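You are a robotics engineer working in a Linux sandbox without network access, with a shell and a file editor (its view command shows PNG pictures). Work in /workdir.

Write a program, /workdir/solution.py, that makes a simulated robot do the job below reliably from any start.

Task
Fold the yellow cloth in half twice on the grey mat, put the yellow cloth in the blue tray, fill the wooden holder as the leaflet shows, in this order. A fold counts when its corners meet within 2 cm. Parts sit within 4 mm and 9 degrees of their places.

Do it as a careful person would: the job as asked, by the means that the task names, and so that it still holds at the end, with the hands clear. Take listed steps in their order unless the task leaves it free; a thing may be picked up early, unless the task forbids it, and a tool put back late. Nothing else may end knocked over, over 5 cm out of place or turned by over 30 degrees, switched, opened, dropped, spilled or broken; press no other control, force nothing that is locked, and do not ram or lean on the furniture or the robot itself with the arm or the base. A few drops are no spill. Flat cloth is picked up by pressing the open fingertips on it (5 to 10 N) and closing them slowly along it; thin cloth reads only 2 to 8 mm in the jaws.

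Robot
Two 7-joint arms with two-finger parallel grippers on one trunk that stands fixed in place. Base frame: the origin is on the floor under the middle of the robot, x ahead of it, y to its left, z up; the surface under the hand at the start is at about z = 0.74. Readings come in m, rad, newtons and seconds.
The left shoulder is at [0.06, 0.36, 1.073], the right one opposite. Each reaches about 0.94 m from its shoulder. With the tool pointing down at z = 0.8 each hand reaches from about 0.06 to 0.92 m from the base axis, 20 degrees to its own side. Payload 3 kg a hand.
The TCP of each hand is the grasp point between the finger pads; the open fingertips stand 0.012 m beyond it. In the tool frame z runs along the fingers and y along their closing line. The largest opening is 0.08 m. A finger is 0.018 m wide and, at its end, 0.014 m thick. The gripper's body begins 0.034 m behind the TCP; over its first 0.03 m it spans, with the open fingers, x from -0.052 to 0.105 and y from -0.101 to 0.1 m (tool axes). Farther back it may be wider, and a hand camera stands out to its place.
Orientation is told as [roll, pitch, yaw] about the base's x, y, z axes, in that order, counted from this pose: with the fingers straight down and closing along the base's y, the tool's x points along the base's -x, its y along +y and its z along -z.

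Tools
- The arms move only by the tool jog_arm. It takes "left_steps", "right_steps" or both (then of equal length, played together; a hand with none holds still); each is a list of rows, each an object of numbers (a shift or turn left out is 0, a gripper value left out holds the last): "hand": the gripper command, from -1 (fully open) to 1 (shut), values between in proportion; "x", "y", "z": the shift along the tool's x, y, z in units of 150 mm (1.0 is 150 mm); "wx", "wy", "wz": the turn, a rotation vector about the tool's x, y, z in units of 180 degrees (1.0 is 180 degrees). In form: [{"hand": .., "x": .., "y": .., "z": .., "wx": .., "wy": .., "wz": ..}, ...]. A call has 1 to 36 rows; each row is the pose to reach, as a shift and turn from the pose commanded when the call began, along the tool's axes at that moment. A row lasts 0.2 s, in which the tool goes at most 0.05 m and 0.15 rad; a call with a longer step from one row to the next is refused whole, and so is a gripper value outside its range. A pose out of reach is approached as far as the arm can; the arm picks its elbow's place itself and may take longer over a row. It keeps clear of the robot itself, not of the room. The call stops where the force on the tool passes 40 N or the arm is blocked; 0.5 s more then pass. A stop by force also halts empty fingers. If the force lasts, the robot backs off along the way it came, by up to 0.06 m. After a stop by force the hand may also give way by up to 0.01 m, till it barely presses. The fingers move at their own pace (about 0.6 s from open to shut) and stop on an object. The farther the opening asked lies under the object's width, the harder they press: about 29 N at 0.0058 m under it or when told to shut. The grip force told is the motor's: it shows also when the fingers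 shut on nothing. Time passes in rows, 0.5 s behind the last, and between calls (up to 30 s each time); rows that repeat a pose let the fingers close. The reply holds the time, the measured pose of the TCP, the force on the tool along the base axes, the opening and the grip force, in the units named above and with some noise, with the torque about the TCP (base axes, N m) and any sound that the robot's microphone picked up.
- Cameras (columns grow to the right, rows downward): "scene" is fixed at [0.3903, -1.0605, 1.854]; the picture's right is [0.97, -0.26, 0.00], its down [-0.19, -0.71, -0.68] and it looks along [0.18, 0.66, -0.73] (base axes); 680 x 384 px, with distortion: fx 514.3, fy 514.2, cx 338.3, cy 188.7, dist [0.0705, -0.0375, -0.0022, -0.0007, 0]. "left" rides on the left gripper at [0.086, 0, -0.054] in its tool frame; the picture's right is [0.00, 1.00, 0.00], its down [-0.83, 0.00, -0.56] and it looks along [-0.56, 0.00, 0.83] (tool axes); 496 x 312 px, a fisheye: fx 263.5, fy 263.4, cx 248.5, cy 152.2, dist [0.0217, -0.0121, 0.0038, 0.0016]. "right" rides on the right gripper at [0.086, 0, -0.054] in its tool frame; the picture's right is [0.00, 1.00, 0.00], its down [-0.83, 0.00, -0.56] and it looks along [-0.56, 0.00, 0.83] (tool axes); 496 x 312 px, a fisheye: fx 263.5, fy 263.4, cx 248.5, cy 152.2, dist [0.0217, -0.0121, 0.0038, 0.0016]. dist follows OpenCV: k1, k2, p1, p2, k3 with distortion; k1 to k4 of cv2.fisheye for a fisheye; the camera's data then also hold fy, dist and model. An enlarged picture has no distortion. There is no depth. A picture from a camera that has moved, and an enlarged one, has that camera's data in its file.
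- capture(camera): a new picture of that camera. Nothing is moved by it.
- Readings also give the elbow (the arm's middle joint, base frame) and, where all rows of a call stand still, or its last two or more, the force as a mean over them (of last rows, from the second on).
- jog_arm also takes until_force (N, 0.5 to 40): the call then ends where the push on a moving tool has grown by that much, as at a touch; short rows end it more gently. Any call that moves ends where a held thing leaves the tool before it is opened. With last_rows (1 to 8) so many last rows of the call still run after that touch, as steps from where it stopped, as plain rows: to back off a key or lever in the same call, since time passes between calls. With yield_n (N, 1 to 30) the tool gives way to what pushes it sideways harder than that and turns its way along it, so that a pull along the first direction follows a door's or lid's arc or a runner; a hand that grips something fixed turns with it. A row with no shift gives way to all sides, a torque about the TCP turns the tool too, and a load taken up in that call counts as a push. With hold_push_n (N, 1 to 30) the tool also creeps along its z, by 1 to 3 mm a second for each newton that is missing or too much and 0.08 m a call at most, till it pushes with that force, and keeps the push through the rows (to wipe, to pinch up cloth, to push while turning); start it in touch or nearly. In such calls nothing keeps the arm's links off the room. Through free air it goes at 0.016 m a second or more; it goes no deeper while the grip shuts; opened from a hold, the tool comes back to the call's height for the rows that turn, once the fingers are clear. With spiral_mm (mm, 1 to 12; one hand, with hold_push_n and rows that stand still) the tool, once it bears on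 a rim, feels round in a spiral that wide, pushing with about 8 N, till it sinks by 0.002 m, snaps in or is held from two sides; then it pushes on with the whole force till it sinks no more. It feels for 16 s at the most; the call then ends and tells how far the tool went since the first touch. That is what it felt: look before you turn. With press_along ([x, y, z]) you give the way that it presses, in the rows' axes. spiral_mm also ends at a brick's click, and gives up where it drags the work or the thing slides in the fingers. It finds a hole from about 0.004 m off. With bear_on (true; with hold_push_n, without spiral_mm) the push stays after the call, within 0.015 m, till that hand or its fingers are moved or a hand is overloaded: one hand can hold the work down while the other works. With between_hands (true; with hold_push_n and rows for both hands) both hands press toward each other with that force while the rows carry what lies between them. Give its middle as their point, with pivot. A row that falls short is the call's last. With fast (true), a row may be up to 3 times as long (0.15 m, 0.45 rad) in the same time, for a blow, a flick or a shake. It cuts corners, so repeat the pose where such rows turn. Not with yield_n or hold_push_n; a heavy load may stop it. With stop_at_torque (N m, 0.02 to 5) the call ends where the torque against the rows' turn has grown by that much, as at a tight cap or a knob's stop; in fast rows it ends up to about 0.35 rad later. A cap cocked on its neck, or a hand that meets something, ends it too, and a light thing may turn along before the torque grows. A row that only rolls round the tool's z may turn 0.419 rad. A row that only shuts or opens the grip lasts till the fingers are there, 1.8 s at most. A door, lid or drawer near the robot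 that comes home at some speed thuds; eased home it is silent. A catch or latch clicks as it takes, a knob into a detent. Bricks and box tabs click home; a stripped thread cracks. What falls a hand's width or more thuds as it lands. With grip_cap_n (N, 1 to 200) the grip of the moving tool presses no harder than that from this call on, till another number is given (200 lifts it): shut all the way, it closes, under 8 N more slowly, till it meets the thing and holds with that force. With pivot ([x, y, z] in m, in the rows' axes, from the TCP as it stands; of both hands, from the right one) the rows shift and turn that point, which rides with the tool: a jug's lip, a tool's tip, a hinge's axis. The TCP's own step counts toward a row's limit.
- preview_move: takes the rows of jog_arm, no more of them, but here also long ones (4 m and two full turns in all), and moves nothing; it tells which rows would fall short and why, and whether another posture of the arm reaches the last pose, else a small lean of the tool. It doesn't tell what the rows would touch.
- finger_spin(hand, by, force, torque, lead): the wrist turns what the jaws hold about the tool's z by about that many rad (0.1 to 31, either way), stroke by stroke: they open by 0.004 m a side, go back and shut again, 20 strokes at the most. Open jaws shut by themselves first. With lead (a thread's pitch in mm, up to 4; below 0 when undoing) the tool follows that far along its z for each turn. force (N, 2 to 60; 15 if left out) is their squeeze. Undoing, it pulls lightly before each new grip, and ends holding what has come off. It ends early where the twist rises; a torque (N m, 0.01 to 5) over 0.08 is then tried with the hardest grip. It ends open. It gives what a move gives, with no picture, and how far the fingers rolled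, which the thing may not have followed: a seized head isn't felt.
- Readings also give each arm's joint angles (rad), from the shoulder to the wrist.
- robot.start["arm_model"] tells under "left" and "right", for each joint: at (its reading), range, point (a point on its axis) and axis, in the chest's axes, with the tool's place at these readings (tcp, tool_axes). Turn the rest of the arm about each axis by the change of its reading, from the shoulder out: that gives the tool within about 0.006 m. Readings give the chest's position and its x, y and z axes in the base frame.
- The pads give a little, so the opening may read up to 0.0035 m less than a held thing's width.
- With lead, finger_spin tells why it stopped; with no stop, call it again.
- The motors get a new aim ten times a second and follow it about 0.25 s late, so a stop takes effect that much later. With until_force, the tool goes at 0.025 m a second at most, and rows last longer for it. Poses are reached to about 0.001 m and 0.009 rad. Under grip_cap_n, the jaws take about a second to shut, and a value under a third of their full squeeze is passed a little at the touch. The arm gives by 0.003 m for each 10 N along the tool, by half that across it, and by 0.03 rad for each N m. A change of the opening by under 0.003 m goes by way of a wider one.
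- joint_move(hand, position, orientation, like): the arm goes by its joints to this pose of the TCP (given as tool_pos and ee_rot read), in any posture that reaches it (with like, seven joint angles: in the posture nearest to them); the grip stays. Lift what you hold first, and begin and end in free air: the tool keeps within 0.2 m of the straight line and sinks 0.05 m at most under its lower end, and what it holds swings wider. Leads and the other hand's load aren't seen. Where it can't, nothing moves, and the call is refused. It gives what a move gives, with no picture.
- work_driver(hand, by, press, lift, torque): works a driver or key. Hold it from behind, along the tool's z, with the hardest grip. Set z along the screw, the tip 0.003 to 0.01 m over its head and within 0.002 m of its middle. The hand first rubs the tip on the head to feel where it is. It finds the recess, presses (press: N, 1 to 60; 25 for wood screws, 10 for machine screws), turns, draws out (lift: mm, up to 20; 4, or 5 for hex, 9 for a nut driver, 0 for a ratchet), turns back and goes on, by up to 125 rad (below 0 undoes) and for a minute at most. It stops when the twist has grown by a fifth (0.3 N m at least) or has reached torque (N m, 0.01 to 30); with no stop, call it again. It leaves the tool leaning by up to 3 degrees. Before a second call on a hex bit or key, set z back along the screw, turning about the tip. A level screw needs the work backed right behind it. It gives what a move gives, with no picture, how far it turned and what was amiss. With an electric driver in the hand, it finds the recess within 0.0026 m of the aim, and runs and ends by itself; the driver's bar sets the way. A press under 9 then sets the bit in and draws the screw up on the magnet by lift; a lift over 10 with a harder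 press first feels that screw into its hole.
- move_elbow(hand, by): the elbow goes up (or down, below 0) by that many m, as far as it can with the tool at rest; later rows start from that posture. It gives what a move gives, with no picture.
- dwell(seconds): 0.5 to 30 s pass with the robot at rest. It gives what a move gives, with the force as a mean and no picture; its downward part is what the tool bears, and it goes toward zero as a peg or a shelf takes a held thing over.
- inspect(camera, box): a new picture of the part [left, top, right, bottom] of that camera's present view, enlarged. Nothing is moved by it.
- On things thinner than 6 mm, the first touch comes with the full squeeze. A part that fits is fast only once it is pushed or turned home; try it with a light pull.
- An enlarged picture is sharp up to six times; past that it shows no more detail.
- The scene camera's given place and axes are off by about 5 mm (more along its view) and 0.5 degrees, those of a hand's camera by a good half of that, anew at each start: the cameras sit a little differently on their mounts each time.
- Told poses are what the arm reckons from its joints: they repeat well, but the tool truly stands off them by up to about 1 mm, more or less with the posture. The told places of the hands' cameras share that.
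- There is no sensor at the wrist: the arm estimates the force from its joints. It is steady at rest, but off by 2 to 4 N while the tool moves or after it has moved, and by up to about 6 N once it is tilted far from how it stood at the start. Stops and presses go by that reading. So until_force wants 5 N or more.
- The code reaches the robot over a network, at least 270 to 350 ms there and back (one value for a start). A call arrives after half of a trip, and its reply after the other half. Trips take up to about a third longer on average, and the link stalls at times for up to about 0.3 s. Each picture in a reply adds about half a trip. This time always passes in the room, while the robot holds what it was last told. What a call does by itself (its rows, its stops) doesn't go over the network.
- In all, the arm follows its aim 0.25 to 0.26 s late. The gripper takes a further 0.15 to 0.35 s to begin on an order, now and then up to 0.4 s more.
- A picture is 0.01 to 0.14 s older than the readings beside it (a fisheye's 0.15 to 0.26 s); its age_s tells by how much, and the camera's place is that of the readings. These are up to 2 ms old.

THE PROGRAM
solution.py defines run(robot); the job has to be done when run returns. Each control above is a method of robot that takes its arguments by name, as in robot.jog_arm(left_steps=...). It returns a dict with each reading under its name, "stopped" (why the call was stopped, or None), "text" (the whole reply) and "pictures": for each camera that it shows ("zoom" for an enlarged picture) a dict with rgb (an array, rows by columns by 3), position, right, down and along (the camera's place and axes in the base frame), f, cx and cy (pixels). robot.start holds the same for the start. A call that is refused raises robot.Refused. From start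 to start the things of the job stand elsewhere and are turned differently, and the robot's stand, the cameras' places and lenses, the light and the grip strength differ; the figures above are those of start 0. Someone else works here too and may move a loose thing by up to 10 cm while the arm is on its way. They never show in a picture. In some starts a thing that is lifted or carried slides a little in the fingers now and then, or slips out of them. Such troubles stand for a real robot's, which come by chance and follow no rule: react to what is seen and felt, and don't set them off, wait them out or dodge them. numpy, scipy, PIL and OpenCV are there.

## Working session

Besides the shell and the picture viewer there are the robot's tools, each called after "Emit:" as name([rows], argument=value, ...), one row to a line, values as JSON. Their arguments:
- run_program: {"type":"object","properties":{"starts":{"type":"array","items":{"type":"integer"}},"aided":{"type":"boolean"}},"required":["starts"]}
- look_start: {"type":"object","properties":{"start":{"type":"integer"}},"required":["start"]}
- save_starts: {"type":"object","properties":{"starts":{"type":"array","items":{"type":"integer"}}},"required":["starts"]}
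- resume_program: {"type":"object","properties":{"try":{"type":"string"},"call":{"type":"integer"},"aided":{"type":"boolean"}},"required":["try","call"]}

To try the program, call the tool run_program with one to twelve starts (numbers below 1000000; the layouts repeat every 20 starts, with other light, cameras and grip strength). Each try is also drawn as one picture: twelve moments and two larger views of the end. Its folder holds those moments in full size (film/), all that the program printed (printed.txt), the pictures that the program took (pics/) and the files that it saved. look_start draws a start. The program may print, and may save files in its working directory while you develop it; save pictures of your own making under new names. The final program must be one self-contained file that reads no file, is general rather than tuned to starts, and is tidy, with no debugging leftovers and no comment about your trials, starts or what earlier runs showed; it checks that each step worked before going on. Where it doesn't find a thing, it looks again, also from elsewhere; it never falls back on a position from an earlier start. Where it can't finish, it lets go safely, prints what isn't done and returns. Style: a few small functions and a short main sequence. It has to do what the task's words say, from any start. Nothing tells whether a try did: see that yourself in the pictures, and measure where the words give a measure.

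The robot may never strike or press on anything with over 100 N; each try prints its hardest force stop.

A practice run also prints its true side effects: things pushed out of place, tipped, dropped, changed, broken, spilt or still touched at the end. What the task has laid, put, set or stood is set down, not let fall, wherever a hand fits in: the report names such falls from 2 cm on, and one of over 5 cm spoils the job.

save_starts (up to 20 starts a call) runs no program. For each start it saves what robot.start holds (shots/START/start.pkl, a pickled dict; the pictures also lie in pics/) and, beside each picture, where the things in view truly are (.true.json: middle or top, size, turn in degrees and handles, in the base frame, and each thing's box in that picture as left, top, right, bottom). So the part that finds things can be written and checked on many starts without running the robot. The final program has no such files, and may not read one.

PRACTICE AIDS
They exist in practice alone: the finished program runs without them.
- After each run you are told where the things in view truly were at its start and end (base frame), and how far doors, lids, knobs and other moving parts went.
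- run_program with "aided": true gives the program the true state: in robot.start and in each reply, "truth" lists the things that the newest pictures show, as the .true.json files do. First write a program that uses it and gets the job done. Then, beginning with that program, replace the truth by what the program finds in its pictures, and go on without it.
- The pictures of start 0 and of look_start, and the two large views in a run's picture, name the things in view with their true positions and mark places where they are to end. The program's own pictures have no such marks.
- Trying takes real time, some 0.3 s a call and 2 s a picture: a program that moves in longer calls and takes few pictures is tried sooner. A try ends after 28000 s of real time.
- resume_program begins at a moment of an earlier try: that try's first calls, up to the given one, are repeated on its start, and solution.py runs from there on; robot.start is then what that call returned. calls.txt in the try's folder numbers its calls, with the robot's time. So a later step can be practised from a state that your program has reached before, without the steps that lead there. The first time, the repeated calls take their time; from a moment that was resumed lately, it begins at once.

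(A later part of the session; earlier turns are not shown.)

```bash
cd /workdir; cat src/c_cell.py src/f_main.py src/dbg.py build.sh x1.py
```

```text
# ---------------------------------------------------------------- the robot and its surroundings

class Cell:
    """The robot, its last readings and what is known of the things before it."""

    def __init__(self, robot):
        self.robot, self.now = robot, robot.dwell(seconds=0.5)
        self.opening = {hand: self.now[hand + "_width"] for hand in HANDS}
        self.mounts = {hand: self.measure_mount(hand) for hand in HANDS}
        self.parts = make_parts()
        self.holder = make_box("wooden holder", "wood", 0.11, 0.19, 360)
        self.tray = make_box("blue tray", "blue", 0.213, 0.213, 90)
        self.leaflet = make_leaflet()
        self.things = self.parts + [self.holder, self.tray, self.leaflet]
        self.front = self.right_end = self.lane = None
        self.cloth, self.folds = np.zeros((0, 2)), 0

    def pose(self, hand):
        axes = Rotation.from_euler("xyz", self.now[hand + "_ee_rot"]).as_matrix() @ FINGERS_DOWN
        return hand_pose(hand, np.array(self.now[hand + "_tool_pos"]), axes, self.opening[hand])

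    def width(self, hand):
        return self.now[hand + "_width"]

    def measure_mount(self, hand):
        picture, pose = self.robot.capture(camera=hand)["pictures"][hand], self.pose(hand)
        tool = tool_axes(pose)
        told = (picture["position"] - pose[:3]) @ tool, np.array([picture[k] for k in ("right", "down", "along")]) @ tool
        return [*told, np.zeros(3)]

    def look(self, hand):
        view = View(self.robot.capture(camera=hand)["pictures"][hand], self.width(hand), self.mounts[hand])
        keep(self, hand, view)  #dbg
        return view

    def move(self, paths, step=0.04, **options):
        """Takes one hand or both through their poses. Tells whether they got to the last one."""
        tracks = rows_along({hand: [self.pose(hand), *path] for hand, path in paths.items()}, step)
        while len(next(iter(tracks.values()))):
            count = min(int(np.argmax(np.append(abs(track[:36, 3] - track[0, 3]) > 150, True))) for track in tracks.values())
            goal = {hand: track[count - 1] for hand, track in tracks.items()}
            self.now = self.robot.jog_arm(**{hand + "_steps": self.rows(hand, track[:count])
                                             for hand, track in tracks.items()}, **options)
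            tracks = {hand: track[count:] for hand, track in tracks.items()}
            if self.now["stopped"]:
                if "as was asked" not in self.now["stopped"]: log(self, "STOP", self.now["stopped"])  #dbg
                return False
            if not options and not self.is_at(goal, 0.004):
                log(self, "LAG", [np.round(p - self.pose(h), 3)[:6].tolist() for h, p in goal.items()], [l for l in self.now["text"].split("\n") if "row" in l or "short" in l], goal, [self.now[h + "_joint angles"] for h in goal])  #dbg
                self.now = self.robot.dwell(seconds=0.5)
                if not self.is_at(goal, 0.012):
                    log(self, "SHORT", [np.round(p - self.pose(h), 3)[:6].tolist() for h, p in goal.items()])  #dbg
                    return False
        return True

    def is_at(self, goal, slack):
        return all(norm((self.pose(hand) - pose)[:6] * vec(1, 1, 1, [0.002] * 3)) < slack for hand, pose in goal.items())

    def rows(self, hand, track):
        start, rows = self.pose(hand), []
        axes = tool_axes(start)
        for pose in track:
            turn = Rotation.from_matrix(axes.T @ tool_axes(pose)).as_rotvec() / np.pi
            values = vec((pose - start)[:3] @ axes / 0.15, turn, np.clip(1 - pose[6] / 0.04, -1, 1))
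            rows.append(dict(zip(("x", "y", "z", "wx", "wy", "wz", "hand"), values.tolist())))
        self.opening[hand] = track[-1, 6]
        return rows

    def unwind(self, *hands):
        """Untwists the shoulder of an arm that is up in free air, if it has wound itself up."""
        for hand in hands:
            joints = self.now[hand + "_joint angles"]
            if abs(joints[2]) > 1.7:
                log(self, "UNWIND", hand, joints)  #dbg
                self.now = self.robot.joint_move(hand=hand, position=self.now[hand + "_tool_pos"], orientation=self.now[hand + "_ee_rot"],
                                                 like=[0, 0, 0, *joints[3:]])
                log(self, "UNWOUND", self.now[hand + "_joint angles"])  #dbg

    def must_move(self, paths, step=0.04):
        if not self.move(paths, step):
            raise Trouble("a hand did not get to where it was sent")

    def obstacles(self, *but):
        return np.vstack([placed(thing.bulk, thing.place) for thing in self.things
                          if thing.place is not None and thing not in but] + [np.zeros((1, 3))])

    def route(self, hand, goal, height, load=None):
        """Up, across and down to a pose, at the first height from the given one on at which the way is free."""
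        start, points = self.pose(hand), self.obstacles(load and load[0])
        if load:
            points = np.vstack([points, np.c_[self.cloth, np.full(len(self.cloth), MAT + 0.05)]])
        for z in np.append(np.arange(max(height, goal[2]), 1.08, 0.02), max(1.08, goal[2])):
            ends = [stretched(hand, moved(start, z=max(z, start[2]))), moved(goal, z=z)]
            if all(clearance(pose, points, load and load[1]) > 0.01 for pose in np.linspace(*ends, 16)[1:]):
                break
        return ends + [goal]

    def go(self, hand, goal, height=MAT + 0.14, load=None):
        self.must_move({hand: self.route(hand, goal, height, load)})


def rows_along(paths, step):
    """Cuts paths of equal length into rows that the arms can do, all hands in time with each other."""
    tracks = {hand: [] for hand in paths}
    for leg in range(1, len(next(iter(paths.values())))):
        changes = [path[leg] - path[leg - 1] for path in paths.values()]
        count = max(max(norm(c[:3]) / step, norm(c[3:6]) / 7, abs(c[6]) / max(2 * step, 0.005)) for c in changes)
        for hand, path in paths.items():
            tracks[hand].extend(np.linspace(path[leg - 1], path[leg], int(np.ceil(count - 0.01).clip(1)) + 1)[1:])
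    return {hand: np.array(track) for hand, track in tracks.items()}


def clearance(pose, points, load=None):
    """The least distance from the gripper, and from what it carries (points in tool axes), to the given points."""
    half = pose[6] / 2
    boxes = [((-0.010, half, -0.010), (0.010, half + 0.015, TIPS)), ((-0.012, half, -0.034), (0.012, half + 0.027, -0.010)),
             ((-0.034, 0, -0.2), (0.034, 0.101, -0.034)), ((-0.052, 0, -0.2), (0.105, 0.05, -0.034))]
    if load is not None:
        boxes.append((load.min(0), load.max(0)))
    local = (points[norm(points[:, :2] - pose[:2]) < 0.25] - pose[:3]) @ tool_axes(pose)
    local[:, 1] = abs(local[:, 1])
    return min(norm(local - local.clip(low, high)).min(initial=0.1) for low, high in boxes)


def lowest_point(pose):
    """The height of the lowest corner of the gripper's body."""
    return pose[2] + (grid([-0.052, 0.105], [-0.1, 0.1], [-0.034]) @ tool_axes(pose)[2]).min()


def stretched(hand, pose):
    """The pose, with as much lean away from the shoulder as the arm needs to get there."""
    outward = unit(pose[:2] - shoulder(hand)[:2])
    trials = [pose + vec(0, 0, 0, 0, outward * lean, 0) for lean in range(0, 23, 2)]
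    return next((trial for trial in trials if arm_length(hand, trial) < 0.706), trials[-1])


def rest_pose(hand):
    return vec(0.42, 0.48 * SIDE[hand], 1.05, 0, 0, 0, 0.08)


def park(cell, *hands):
    cell.must_move({hand: cell.route(hand, rest_pose(hand), 1.05) for hand in hands})
    cell.unwind(*hands)


def high_views(cell, x, left_y, right_y):
    """A picture of the mat by each hand, from high up."""
    goals = {"left": vec(x, left_y, 1.1, 0, -15, 0, 0.08), "right": vec(x, right_y, 1.1, 0, -15, 0, 0.08)}
    cell.must_move({hand: cell.route(hand, stretched(hand, goal), 1.1) for hand, goal in goals.items()})
    return [cell.look(hand) for hand in HANDS]


def survey_views(cell, shift=0.0):
    x = min(cell.front + 0.18, 0.67) + shift / 2
    return high_views(cell, x, 0.4 + shift, -0.1 + shift) + high_views(cell, x, 0.12 + shift, -0.42 + shift)


def mat_edge(views, axis, span, other):
    """Where along x (axis 0) or y (axis 1) the picture steps from dark up to the grey of the mat."""
    marks = np.arange(*span, 0.002)
    points = grid(marks, np.linspace(*other, 60), [MAT])[:, [axis, 1 - axis, 2]].reshape(len(marks), 60, 3)
    total = weight = 0
    for view in views:
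        light, clear = view.at("light", points), view.at("clear", points)
        shown = clear[4:] * clear[:-4]
        total += (shown * np.tanh(3 * (light[4:] - light[:-4])) * view.at("grey", points[4:])).sum(1)
        weight += shown.sum(1)
    steps = total / (weight + 10)
    return marks[np.flatnonzero(steps > 0.7 * steps.max()).max() + 1]


def find(cell, thing, views, middle=None, span=(0.13, 0.13), least=0.28):
    """Looks for a thing around its last place, standing or lying, and notes where it is."""
    middle = thing.place[:2] if middle is None else middle
    place, mark = search(views, thing, middle, span)
    if mark < 0.4 and thing in cell.parts:
        lying, lying_mark = search(views, thing, middle, span, True)
        if lying_mark - 0.08 > mark:
            place, mark = lying, lying_mark - 0.08
    seen(cell, thing, place, mark)  #dbg
    if mark >= least:
        thing.place = place
    return mark >= least


def survey(cell):
    """Measures the cameras' offsets, the mat's edges and where everything stands."""
    views = high_views(cell, 0.52, 0.3, -0.1)
    for hand, view in zip(HANDS, views):
        cell.mounts[hand][2] = mount_offset(view)
        view.eye += view.tool @ cell.mounts[hand][2]
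    cell.front = mat_edge(views, 0, (0.3, 0.72), (-0.3, 0.55))
    views = survey_views(cell)
    cell.right_end = mat_edge(views, 1, (-0.8, -0.3), (cell.front + 0.02, cell.front + 0.25))
    log(cell, "edges", cell.front, cell.right_end, [cell.mounts[hand][2] for hand in HANDS])  #dbg
    find_all(cell, cell.things, views)
    cell.cloth = cloth_outline(cell, views)


def find_all(cell, things, views=None):
    """Searches the whole mat for these things, and again from elsewhere for those that don't show."""
    regions = {cell.tray: ((0.27, 0.35), (0.3, 0.35)), cell.leaflet: ((0.5, -0.25), (0.16, 0.3))}
    for shift in (0.0, 0.07, -0.07):
        views = views if views and not shift else survey_views(cell, shift)
        missing = []
        for thing in things:
            middle, span = regions.get(thing, ((0.22, -0.2), (0.22, 0.45)))
            if not find(cell, thing, views, vec(middle) + (cell.front, 0), span):
                missing.append(thing)
        if not missing:
            return
        things = missing
    raise Trouble(f"the {things[0].name} is nowhere to be seen")


def notice_changes(cell, view, *but):
    """Follows loose things that should show in a picture at their places and don't."""
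    for thing in cell.parts + [cell.holder, cell.tray]:
        if thing not in but and not thing.seated and view.at("clear", placed(thing.bulk, thing.place)).mean() > 0.7:
            if likeness([view], thing, thing.place[None], 0.006)[0] < 0.25:
                find(cell, thing, [view], least=0.45)


def look_at(cell, hand, spot, yaw, z=MAT + 0.145):
    """A picture of a spot from close above, from about the side that the yaw gives."""
    points = cell.obstacles()
    trials = [(abs(turn) + 400 * back + 600 * up, wrap(yaw + turn, easy_yaw(hand, spot)), back, up)
              for turn in range(-180, 180, 20) for back in (0, 0.04, 0.08, 0.14) for up in (0, 0.05, 0.15)]
    for _, yaw, back, up in sorted(trials):
        pose = stretched(hand, vec(spot - 0.01 * way(yaw) - back * unit(spot - shoulder(hand)[:2]), z + up, yaw, 0, 0, 0.08))
        if within_reach(hand, pose) and clearance(pose, points) > 0.02:
            cell.go(hand, pose)
            return cell.look(hand)
    raise Trouble("there is no place to look from")


# ---------------------------------------------------------------- the job

def free_hands(cell):
    """Sets down whatever is held, opens the hands and lifts them clear."""
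    for hand in HANDS:
        if cell.opening[hand] < 0.005:
            if cell.width(hand) > 0.0008 and cell.pose(hand)[0] > cell.front:
                cell.move({hand: [moved(cell.pose(hand), z=MAT + 0.03)]}, 0.01, until_force=6)
            cell.move({hand: [moved(cell.pose(hand), opening=cell.width(hand) + 0.02)] * 3})
        cell.move({hand: [moved(cell.pose(hand), z=max(cell.pose(hand)[2], MAT + 0.16))]}, 0.03)


def persist(cell, tries, failure, step, *args):
    """Repeats a step till it reports success."""
    for _ in range(tries):
        try:
            if step(cell, *args):
                return
        except (Trouble, cell.robot.Refused) as trouble:
            print("Trying again:", trouble)
            log(cell, "TROUBLE", trouble)  #dbg
            free_hands(cell)
    raise Trouble(failure)


def run(robot):
    cell = Cell(robot)
    try:
        survey(cell)
        fill_holder(cell)
    except (Trouble, robot.Refused) as trouble:
        print("Not done:", trouble)
        free_hands(cell)
    park(cell, *HANDS)
import pickle, time
np.set_printoptions(precision=4, suppress=True, linewidth=250)
_T = {}; _N = [0]
def truth(cell, name):
    for t in cell.now.get("truth", []): _T[t["name"]] = t
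    return {k: v for k, v in _T.get(name, {}).items() if k not in ("name", "box", "size")}
def log(cell, *a):
    with open("log.txt", "a") as f: print(f"[{cell.now['t']:.0f} v{_N[0]-1}]", *a, file=f)
def seen(cell, thing, place, mark):
    t = truth(cell, thing.name)
    log(cell, "seen", thing.name, place[:5], round(float(mark), 2), "err", np.round((place[:2] - t["centre"][:2]) * 1e3, 1) if t else "")
def keep(cell, hand, view):
    with open("views.pkl", "ab") as f: pickle.dump((view.lens, view.opening, cell.mounts[hand], cell.now["t"], cell.now.get("truth")), f)
    _N[0] += 1
VAR = {}
def cloth_truth(cell):
    t = truth(cell, "yellow cloth")
    if "own_corners" not in t: return ""
    c = np.array(t["own_corners"]); o = np.round((c - (0, 0, MAT)) * 1e3).astype(int)
    d = np.sort([norm(c[i] - c[j]) * 1e3 for i in range(4) for j in range(i)]).round()
    return f"| {' '.join('%d,%d,%d' % tuple(p) for p in o)} top {(t['top_z'] - MAT) * 1e3:.0f} open {t['lies_open']} d {d[0]:.0f} {d[1]:.0f} {d[5]:.0f}"
_P = []
def peek(cell, centre=None, size=0.2, label=""):
    if "scene" not in _T: _T["scene"] = cell.robot.capture(camera="scene")["pictures"]["scene"]
    s = _T["scene"]; c = vec(truth(cell, "yellow cloth")["centre"] if centre is None else centre)
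    l = np.array([s[k] for k in ("right", "down", "along")]) @ (c - s["position"]); u, v, h = s["cx"] + s["f"] * l[0] / l[2], s["cy"] + s["f"] * l[1] / l[2], s["f"] * size / l[2]
    im = cell.robot.inspect(camera="scene", box=[int(u - h), int(v - h * .8), int(u + h), int(v + h * .8)])["pictures"]["zoom"]["rgb"]
    show(im, label)
def show(im, label=""):
    h, w = im.shape[:2]; k = min(w, int(h * 1.25)); im = cv2.resize(np.ascontiguousarray(im[:, (w - k) // 2:(w + k) // 2, ::-1]), (300, 240), interpolation=cv2.INTER_AREA)
    cv2.putText(im, label, (2, 14), 0, .5, (0, 0, 255), 1); _P.append(im); p = _P + [im * 0] * (-len(_P) % 4)
    cv2.imwrite("peek.png", np.vstack([np.hstack(p[i:i + 4]) for i in range(0, len(p), 4)]))
def top(cell, hand="left", label="top"):
    v = cell.look(hand); t = truth(cell, "yellow cloth"); m = vec(t["centre"]); h = max(.11, abs(np.array(t["own_corners"]) - m)[:, :2].max() + .02)
    show(cv2.remap(v.lens["rgb"], v.pixels(grid(m[0] + np.linspace(h, -h, 240), m[1] + np.linspace(h, -h, 300) * 1.25, [MAT + .004]).reshape(240, 300, 3)).astype(np.float32), None, 1), label)
    return v
#!/bin/bash
# build.sh [final | extra-file]  : joins src/[a-f]_*.py into solution.py
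cd /workdir
if [ "$1" = final ]; then cat src/[a-f]_*.py | grep -v '#dbg$' > solution.py
else cat src/[a-f]_*.py src/dbg.py $1 > solution.py; fi
python3 -c "import ast;ast.parse(open('solution.py').read())"

def run(robot):
    rng = np.random.default_rng(int(robot.start["left_tool_pos"][0] * 1e4))
    VAR.update(more=.009, wipe=float(rng.choice([0, .004])), off=float(rng.choice([.01, .025])), pat=float(rng.choice([.015, .025])))
    cell = Cell(robot); log(cell, "VAR", VAR)
    try:
        survey(cell)
        look_at_cloth(cell)
        persist(cell, 3, "lane", lambda c: clear_lane(c) or True)
        look_at_cloth(cell)
        feel_edge(cell)
        for k in range(6):
            look_at_cloth(cell, HANDS[cell.folds == 1])
            if cell.folds == 2:
                stow(cell); look_at_cloth(cell); pat_corners(cell); look_at_cloth(cell); break
            elif cell.folds == 1: fold_again(cell)
            elif lies_open(cell): fold_once(cell)
            else: spread(cell)
    except (Trouble, robot.Refused) as t:
        print("Not done:", t); log(cell, "TROUBLE", t); cell.look("left"); cell.look("right")
```

```bash
cd /workdir; cat src/e_cloth.py
```

```text
# ---------------------------------------------------------------- the cloth

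CLOTH = 0.292
TOUCH = MAT + TIPS
OVERHANG = 0.013
INSET = 0.012


def cloth_outline(cell, views):
    """Points about 2 mm apart round the largest yellow patch on the mat, anticlockwise."""
    xs, ys = cell.front + np.arange(-0.06, 0.56, 0.0015), np.arange(-0.4, 0.75, 0.0015)
    points = grid(xs, ys, [MAT + 0.002]).reshape(len(xs), len(ys), 3)
    total = weight = 0
    for view in views:
        view.cover(placed(cell.parts[0].bulk * 1.2, cell.parts[0].place))
        pixels = view.pixels(points)
        shown = view.read("clear", pixels) / norm(points - view.eye) ** 4
        total, weight = total + shown * view.read("yellow", pixels), weight + shown
    patches = cv2.findContours(np.uint8(total > weight / 2), cv2.RETR_EXTERNAL, cv2.CHAIN_APPROX_NONE)[0]
    if not patches or max(map(cv2.contourArea, patches)) < 2000:
        raise Trouble("the cloth does not show")
    columns, rows = max(patches, key=cv2.contourArea)[:, 0].T
    return np.c_[xs[rows], ys[columns]]


def loose_corners(outline):
    """The two pointed ends of a crumpled cloth that lie nearest, left and right, each with the way into the cloth."""
    before, after = (unit(np.roll(outline, k, 0) - outline) for k in (14, -14))
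    pointed = wrap(bearing(after) - bearing(-before))
    inward = unit(before + after + unit(outline.mean(0) - outline))
    picks = [np.argmax(outline @ way(180 - 68 * SIDE[hand]) + 0.0006 * np.minimum(pointed, 100)) for hand in HANDS]
    return [(outline[pick], inward[pick]) for pick in picks]


def square_up(outline):
    """A flat cloth's corners (near left, near right, far right, far left) and its ways ahead and to the left."""
    ahead, left = way(wrap(cv2.minAreaRect(np.float32(outline))[2], 0, 90) + vec(0, 90))
    diagonals = left - ahead, -left - ahead, ahead - left, ahead + left
    return outline[(outline @ np.transpose(diagonals)).argmax(0)], ahead, left


def is_neat(outline, depth, width):
    """Whether an outline is a rectangle of about these sides."""
    _, ahead, left = square_up(outline)
    sides = vec(np.ptp(outline @ ahead), np.ptp(outline @ left))
    return abs(sides - (depth, width)).max() < 0.028 and cv2.contourArea(np.float32(outline)) > 0.82 * sides.prod()


def lies_open(cell):
    """Whether a whole edge of the cloth lies straight on the near side."""
    (near_left, near_right, _, _), ahead, _ = square_up(cell.cloth)
    hem = np.linspace(near_left, near_right, 20)
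    return (abs(norm(near_left - near_right) - CLOTH) < 0.022 and cKDTree(cell.cloth).query(hem)[0].max() < 0.012
            and np.ptp(cell.cloth @ ahead) > 0.19)


def look_at_cloth(cell, hand="left"):
    """Takes the cloth's outline from straight above, following it if it isn't where it was."""
    for _ in range(3):
        aim = (cell.cloth.min(0) + cell.cloth.max(0)) / 2
        goals = {other: vec(cell.front + 0.08, SIDE[other] * max(SIDE[other] * aim[1] + 0.33, 0.2), 1.02, -90 * SIDE[other], 0, 0, 0.08)
                 for other in HANDS}
        goals[hand] = vec(aim, 1.02, 0, -15, 0, 0.08)
        cell.move({each: cell.route(each, stretched(each, goal), 1.0) for each, goal in goals.items()})
        cell.unwind(*HANDS)
        view = cell.look(hand)
        notice_changes(cell, view)
        try:
            cell.cloth = cloth_outline(cell, [view])
        except Trouble:
            cell.cloth = cloth_outline(cell, survey_views(cell))
        log(cell, "LOOK", np.round(cv2.minAreaRect(np.float32(cell.cloth))[1], 3), round(cv2.contourArea(np.float32(cell.cloth)), 4), cloth_truth(cell))  #dbg
        if norm((cell.cloth.min(0) + cell.cloth.max(0)) / 2 - aim) < 0.05:
            return


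def clear_lane(cell):
    """Picks a strip of the mat between tray and holder to work on, and stands aside the parts that crowd it."""
    lanes = np.arange(-0.15, 0.141, 0.005)
    boxes = cell.obstacles(cell.leaflet, *cell.parts)
    room = abs(boxes[(boxes[:, 0] < cell.front + 0.28) & (boxes[:, 2] > MAT), 1] - lanes[:, None]).min(1, initial=0.17)
    cell.lane = lanes[np.argmax(room + 0.1 * lanes)]
    limit = min(cell.lane - 0.25, cell.cloth[:, 1].min() - 0.1)
    for _ in range(10):
        crowd = [part for part in cell.parts if part.place[1] + part.radius > limit]
        if not crowd:
            return
        part = max(crowd, key=lambda part: part.place[1])
        park(cell, "left")
        locate(cell, part, False)
        make_room(cell, part, limit - 0.01)
    raise Trouble("there is no room to fold the cloth")


def check_grip(cell, *hands):
    if any(cell.width(hand) < 0.0008 for hand in hands):
        raise Trouble("the cloth is not in the fingers")


def jaw_yaw(hand, inward):
    """The yaw at which the jaws close along a way."""
    return wrap(bearing(inward) - 90, -75 * SIDE[hand], 180)


def hover(cell, hand, edge, inward):
    """A picture from close above a place where the cloth is to be pinched."""
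    cell.go(hand, vec(edge + inward * 0.012, TOUCH + 0.07, jaw_yaw(hand, inward), 0, 0, 0.08))
    return cell.look(hand)


def first_yellow(view, edge, inward, span=(0.022, 0.006)):
    """Where the cloth begins, going inward, within a span (along, across) of where it is thought to."""
    spots = edge + grid(*(np.arange(-s, s, 0.001) for s in span)) @ way(bearing(inward) + vec(0, 90))
    yellow = [view.at("yellow", np.c_[spots + inward * a, np.full(len(spots), MAT + 0.002)]) for a in (0, 0.003, 0.006)]
    spots = spots[np.min(yellow, 0) > 0.45]
    if len(spots) < 50 or (spots[0] - edge) @ inward < 0.002 - span[0]:
        raise Trouble("the cloth is not where it was")
    return spots[:8].mean(0)


def pinch(cell, hand, edge, inward, bite=0.038):
    """Presses the open fingertips on either side of the cloth's edge and shuts the outer one on the inner."""
    half = bite / 2 + 0.003
    pose = vec(edge + inward * (bite - half), TOUCH, jaw_yaw(hand, inward), inward * 1.7, 2 * half)
    cell.must_move({hand: [moved(pose, up=0.05)] * 3 + [moved(pose, up=0.014)]}, 0.025)
    cell.move({hand: [moved(pose, up=-0.01)]}, 0.003, until_force=6)
    shut = moved(pose, inward * half, z=cell.pose(hand)[2], opening=0)
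    log(cell, "touch", shut[2], cell.now[hand + "_ft_force"], cell.now[hand + "_joint angles"])  #dbg
    cell.move({hand: [shut] * 3}, 0.0025, hold_push_n=7)
    if cell.now["stopped"]:
        raise Trouble("the pinch was stopped")
    cell.move({hand: [shut + vec(0, 0, 0.02, 0, 8 * way(shut[3]), 0)]}, 0.01)
    log(cell, "PINCH", hand, cell.width(hand), cloth_truth(cell))  #dbg
    check_grip(cell, hand)


def abreast(hand, spot, z):
    """The pose of a hand that holds the cloth beside the other one, its wrist a little outward."""
    return stretched(hand, vec(spot, z, -90 * SIDE[hand], 0, -4 * SIDE[hand], 0))


def hold_out(cell, span, x, z, step=0.025, **options):
    """Brings both hands, a span apart across the lane, to a distance from the table's edge and a height."""
    cell.move({hand: [abreast(hand, (cell.front + x, cell.lane + SIDE[hand] * span / 2), z)] for hand in HANDS}, step, **options)
    check_grip(cell, *HANDS)


def draw_onto_mat(cell, span, margin):
    """Draws the hanging cloth over the table's edge till its hem lies on the mat. Gives the hem's corners."""
    z = 0.91
    hold_out(cell, span, -0.025, cell.pose("left")[2])
    hold_out(cell, span, -0.01, z + 0.04)
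    for _ in range(6):
        hold_out(cell, span, 0.19, z)
        cell.cloth = cloth_outline(cell, [cell.look(hand) for hand in HANDS])
        short = cell.front + margin - cell.cloth[:, 0].min()
        log(cell, "drawn", short, cloth_truth(cell))  #dbg
        if short < 0:
            break
        z += 0.005 + 0.4 * short
    hem = np.array([cell.cloth[np.argmax(cell.cloth @ (-1, SIDE[hand]))] for hand in HANDS])
    return hem


def release(cell, outward, opening, *hands):
    """Opens the jaws by the outer finger alone and lifts them off the cloth."""
    poses = {hand: moved(cell.pose(hand), outward * opening / 2, 0.003, opening=opening) for hand in hands}
    cell.move({hand: [pose] * 3 + [moved(pose, up=0.035)] for hand, pose in poses.items()}, 0.006)
    log(cell, "released", cloth_truth(cell))  #dbg


def spread(cell):
    """Lifts the cloth by its two near ends, pulls them apart and draws it onto the mat."""
    (left_end, left_way), (right_end, right_way) = loose_corners(cell.cloth)
    left_end = first_yellow(hover(cell, "left", left_end, left_way), left_end, left_way, (0.03, 0.03))
    pinch(cell, "left", left_end, left_way)
    for _ in range(3):
        apart = unit(left_end - right_end)
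        aside = right_end + apart * max(0.19, norm(left_end - right_end) - 0.03)
        cell.move({"left": [vec(aside, TOUCH + 0.022, bearing(apart) - 180, -15 * apart, 0)]}, 0.015)
        aim = right_end
        right_end = first_yellow(hover(cell, "right", aim, right_way), aim, right_way, (0.07, 0.09))
        if (right_end - aim) @ apart < 0.02:
            break
    pinch(cell, "right", right_end, right_way)
    hold_out(cell, 0.19, 0.12, 1.1)
    hold_out(cell, 0.28, 0.12, 1.1, 0.004, until_force=5)
    span = cell.pose("left")[1] - cell.pose("right")[1] - 0.008
    log(cell, "span", span, cloth_truth(cell))  #dbg
    hem = draw_onto_mat(cell, span, 0.015)
    hold_out(cell, span, min(hem[:, 0].mean() + 0.27, cell.front + 0.305, 0.85) - cell.front, TOUCH + 0.02)
    release(cell, vec(0, 0), 0.04, *HANDS)
    cell.cloth, cell.folds = np.vstack([hem, hem + (CLOTH, 0)]), 0


def hem_corners(outline):
    """The two near corners, left and right, as they would lie if their tips lay flat."""
    tips = np.array([outline[np.argmax(outline @ (-1, SIDE[hand]))] for hand in HANDS])
    corners = []
    for hand, tip in zip(HANDS, tips):
        ways = way(bearing(tips[0] - tips[1]) - vec(90, 90 + 90 * SIDE[hand]))
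        offsets = (outline - tip) @ ways.T
        sides = [offsets[(abs(offsets[:, 1 - k] - 0.032) < 0.012) & (abs(offsets[:, k]) < 0.019), k] for k in (0, 1)]
        if min(map(len, sides)) < 4:
            raise Trouble("a corner of the cloth does not lie flat")
        corners.append(tip + [np.median(side) for side in sides] @ ways)
    return np.array(corners)


def at_edge(cell, x, y, z, yaw, lean, opening):
    """The pose with the tip of the near finger's pad x beyond the table's edge and z above the mat."""
    pose = vec(cell.front + x, y, MAT + z, yaw, lean * way(np.sin(np.radians(2 * yaw)) * -30), opening)
    pose[:3] += tool_axes(pose) @ (0, -np.sign(yaw) * opening / 2, -TIPS)
    return pose


def along_edge(cell, holds, *steps):
    """Paths through steps (x, z, lean, opening) at the table's edge, for hands that keep their (y, yaw)."""
    return {hand: [at_edge(cell, x, y, z, yaw, *rest) for x, z, *rest in steps] for hand, (y, yaw) in holds.items()}


def feel_edge(cell):
    """Finds the table's edge exactly, by a light touch."""
    start, end = along_edge(cell, {"left": (cell.lane + 0.1, -90)}, (-0.012, -0.008, 25, 0.08), (0.02, -0.008, 25, 0.08))["left"]
    cell.go("left", start)
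    if not cell.move({"left": [end]}, 0.002, until_force=5):
        cell.front += 0.02 + cell.pose("left")[0] - end[0]
    log(cell, "edge felt", cell.front)  #dbg
    cell.move({"left": [start]})


def scoop(cell, holds):
    """Takes the hem where it juts over the table's edge: the near finger rises under it and the far one shuts on that."""
    starts = along_edge(cell, holds, (-0.025, -0.019, 30, 0.07))
    cell.must_move({hand: cell.route(hand, start, MAT + 0.08) for hand, (start,) in starts.items()})
    log(cell, "joints", [cell.now[hand + "_joint angles"][4:6] for hand in holds], cloth_truth(cell))  #dbg
    cell.must_move(along_edge(cell, holds, *[(-0.003, -0.019, 30, 0.07)] * 2, (-0.003, 0.002, 30, 0.05), (0.002, 0.01, 30, 0.04)), 0.004)
    cell.must_move(along_edge(cell, holds, *[(0.002, 0.01, 30, 0)] * 3), 0.002)
    cell.look(next(iter(holds))); log(cell, "SCOOP", [cell.width(hand) for hand in holds], cloth_truth(cell))  #dbg
    check_grip(cell, *holds)


def lay_hem(cell, holds, height):
    """Brings the held hem to the table's edge, lets go and strokes it down with the far finger."""
    x = VAR["more"]
    cell.must_move(along_edge(cell, holds, (x, height + 0.003, 20, 0)), 0.008)
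    cell.look(next(iter(holds))); log(cell, "laid", cloth_truth(cell))  #dbg
    check_grip(cell, *holds)
    cell.must_move(along_edge(cell, holds, *[(x - 0.029, height - 0.003, 12, 0.03)] * 3), 0.006)
    cell.look(next(iter(holds))); log(cell, "opened", cloth_truth(cell))  #dbg
    cell.must_move(along_edge(cell, holds, (-0.033, height - 0.006, 12, 0.03), (-0.046, height - 0.006 - VAR["wipe"], 12, 0.03), (-0.05, 0.03, 12, 0.03)), 0.005)


def over_hem(hem, *steps):
    """Paths of both shut hands through steps (distance ahead, height) from the corners of a hem."""
    return {hand: [vec(corner + (x, -INSET * SIDE[hand]), TOUCH + z, -90 * SIDE[hand], 0, -2 * SIDE[hand], 0) for x, z in steps]
            for hand, corner in zip(HANDS, hem)}


def pull_hem(cell, hem):
    """Strokes the hem's corners flat and draws them a little over the table's edge. Gives the hands' (y, yaw) there."""
    cell.must_move(over_hem(hem, (0.04, 0.004), (0.008, 0.004), (0.008, 0.016), (0.045, 0.016), (0.045, 0.008)), 0.008)
    cell.move(over_hem(hem, (0.045, -0.006)), 0.002, until_force=5)
    cell.move({hand: [cell.pose(hand)] * 3 + [moved(cell.pose(hand), (cell.front - OVERHANG - x, 0))] * 2
               for hand, (x, _) in zip(HANDS, hem)}, 0.004, hold_push_n=4)
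    cell.must_move({hand: [moved(cell.pose(hand), up=0.01)] for hand in HANDS})
    cell.look("left"); log(cell, "pulled", hem.ravel(), cloth_truth(cell))  #dbg
    return {hand: (y - INSET * SIDE[hand], -90 * SIDE[hand]) for hand, (_, y) in zip(HANDS, hem)}


def straight_hem(outline):
    hem = hem_corners(outline)
    if abs(norm(hem[0] - hem[1]) - CLOTH) > 0.02:
        raise Trouble("the hem does not lie straight")
    return hem.mean(0) + np.outer((0.5, -0.5), unit(hem[0] - hem[1]) * min(CLOTH, norm(hem[0] - hem[1])))


def fold_once(cell):
    """Takes the near edge in both hands, draws the cloth onto the mat anew and lays that edge on the other."""
    hem = straight_hem(cell.cloth)
    cell.must_move({hand: cell.route(hand, pose, 0.9) for hand, (pose,) in over_hem(hem, (0.04, 0.025)).items()})
    holds = pull_hem(cell, hem)
    scoop(cell, holds)
    span = holds["left"][0] - holds["right"][0]
    hold_out(cell, span, 0.15, 1.08)
    draw_onto_mat(cell, span, 0.012)
    hem = straight_hem(cell.cloth)
    cell.cloth, cell.folds = np.vstack([hem, hem + (0.1, 0)]), 1
    cell.must_move(over_hem(hem, (0.16, 0.12), (0.12, 0.1), (0.07, 0.06), (0.045, 0.024)), 0.015)
    lay_hem(cell, pull_hem(cell, hem), 0.006)


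def fold_again(cell):
    """Takes both layers by the near left corner and turns them like a page onto the near right corner."""
    start, end = hem_corners(cell.cloth)[:, 1] + (-0.015, 0.015)
    log(cell, "corners", hem_corners(cell.cloth).ravel())  #dbg
    scoop(cell, {"right": (start, 85)})
    cell.cloth, cell.folds = cell.cloth[cell.cloth[:, 1] < (start + end) / 2], 2
    shares = np.linspace(0, 1, 9)[1:-1]
    cell.must_move({"right": [at_edge(cell, 0.01 * share + 0.02 * up, end + (start - end) * (1 + across) / 2, 0.01 + 0.1 * up,
                                      85 - 160 * share, 30 - 10 * share + 15 * up, 0)
                              for share, (across, up) in zip(shares, way(180 * shares))]}, 0.015)
    lay_hem(cell, {"right": (end, -75)}, 0.01)


def stow(cell):
    """Takes all four layers at the near edge and lays the packet in the tray, its fold first."""
    y = hem_corners(cell.cloth)[:, 1].mean() - VAR["off"]
    scoop(cell, {"left": (y, -90)})
    lift = (0.03, 0.08), (0.08, 0.125), (0.08, 0.18)
    cell.must_move({"left": [vec(cell.front + a, y, TOUCH + h, -90, 30, 0, 0) for a, h in lift]}, 0.015)
    cell.look("left"); log(cell, "lifted", cloth_truth(cell))  #dbg
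    yaw = wrap(cell.tray.place[3], 0, 90)
    inward = way(yaw)
    arc = (0.05, 0.18, 26), (0.05, 0.135, 26), (0.01, 0.11, 26), (-0.035, 0.06, 22), (-0.05, 0.014, 16)
    cell.must_move({"left": [stretched("left", vec(cell.tray.place[:2] + inward * a, TOUCH + h, yaw - 90, inward * lean, 0))
                             for a, h, lean in arc]}, 0.015)
    cell.look("left"); log(cell, "laid", cloth_truth(cell))  #dbg
    check_grip(cell, "left")
    release(cell, -inward / 2, 0.03, "left")
    cell.cloth = cell.tray.place[None, :2]


def pat_corners(cell):
    """Strokes the loose corners of the packet in the tray and presses them down."""
    yaw = wrap(cell.tray.place[3], 0, 90)
    corner = cell.cloth[np.argmin(cell.cloth @ way(yaw + 45))]
    poses = [stretched("left", vec(corner + a * way(yaw + 45), TOUCH + h, yaw - 90, 0, 0, 0))
             for a, h in ((0.05, 0.04), (0.05, 0.018), (VAR["pat"], 0.018), (VAR["pat"], 0))]
    cell.go("left", poses[0])
    cell.must_move({"left": poses[1:3]}, 0.008)
    cell.move({"left": poses[3:]}, 0.002, until_force=5)
    log(cell, "pat", cell.pose("left")[2])  #dbg
    cell.must_move({"left": [moved(poses[3], up=0.06)]}, 0.01)
```

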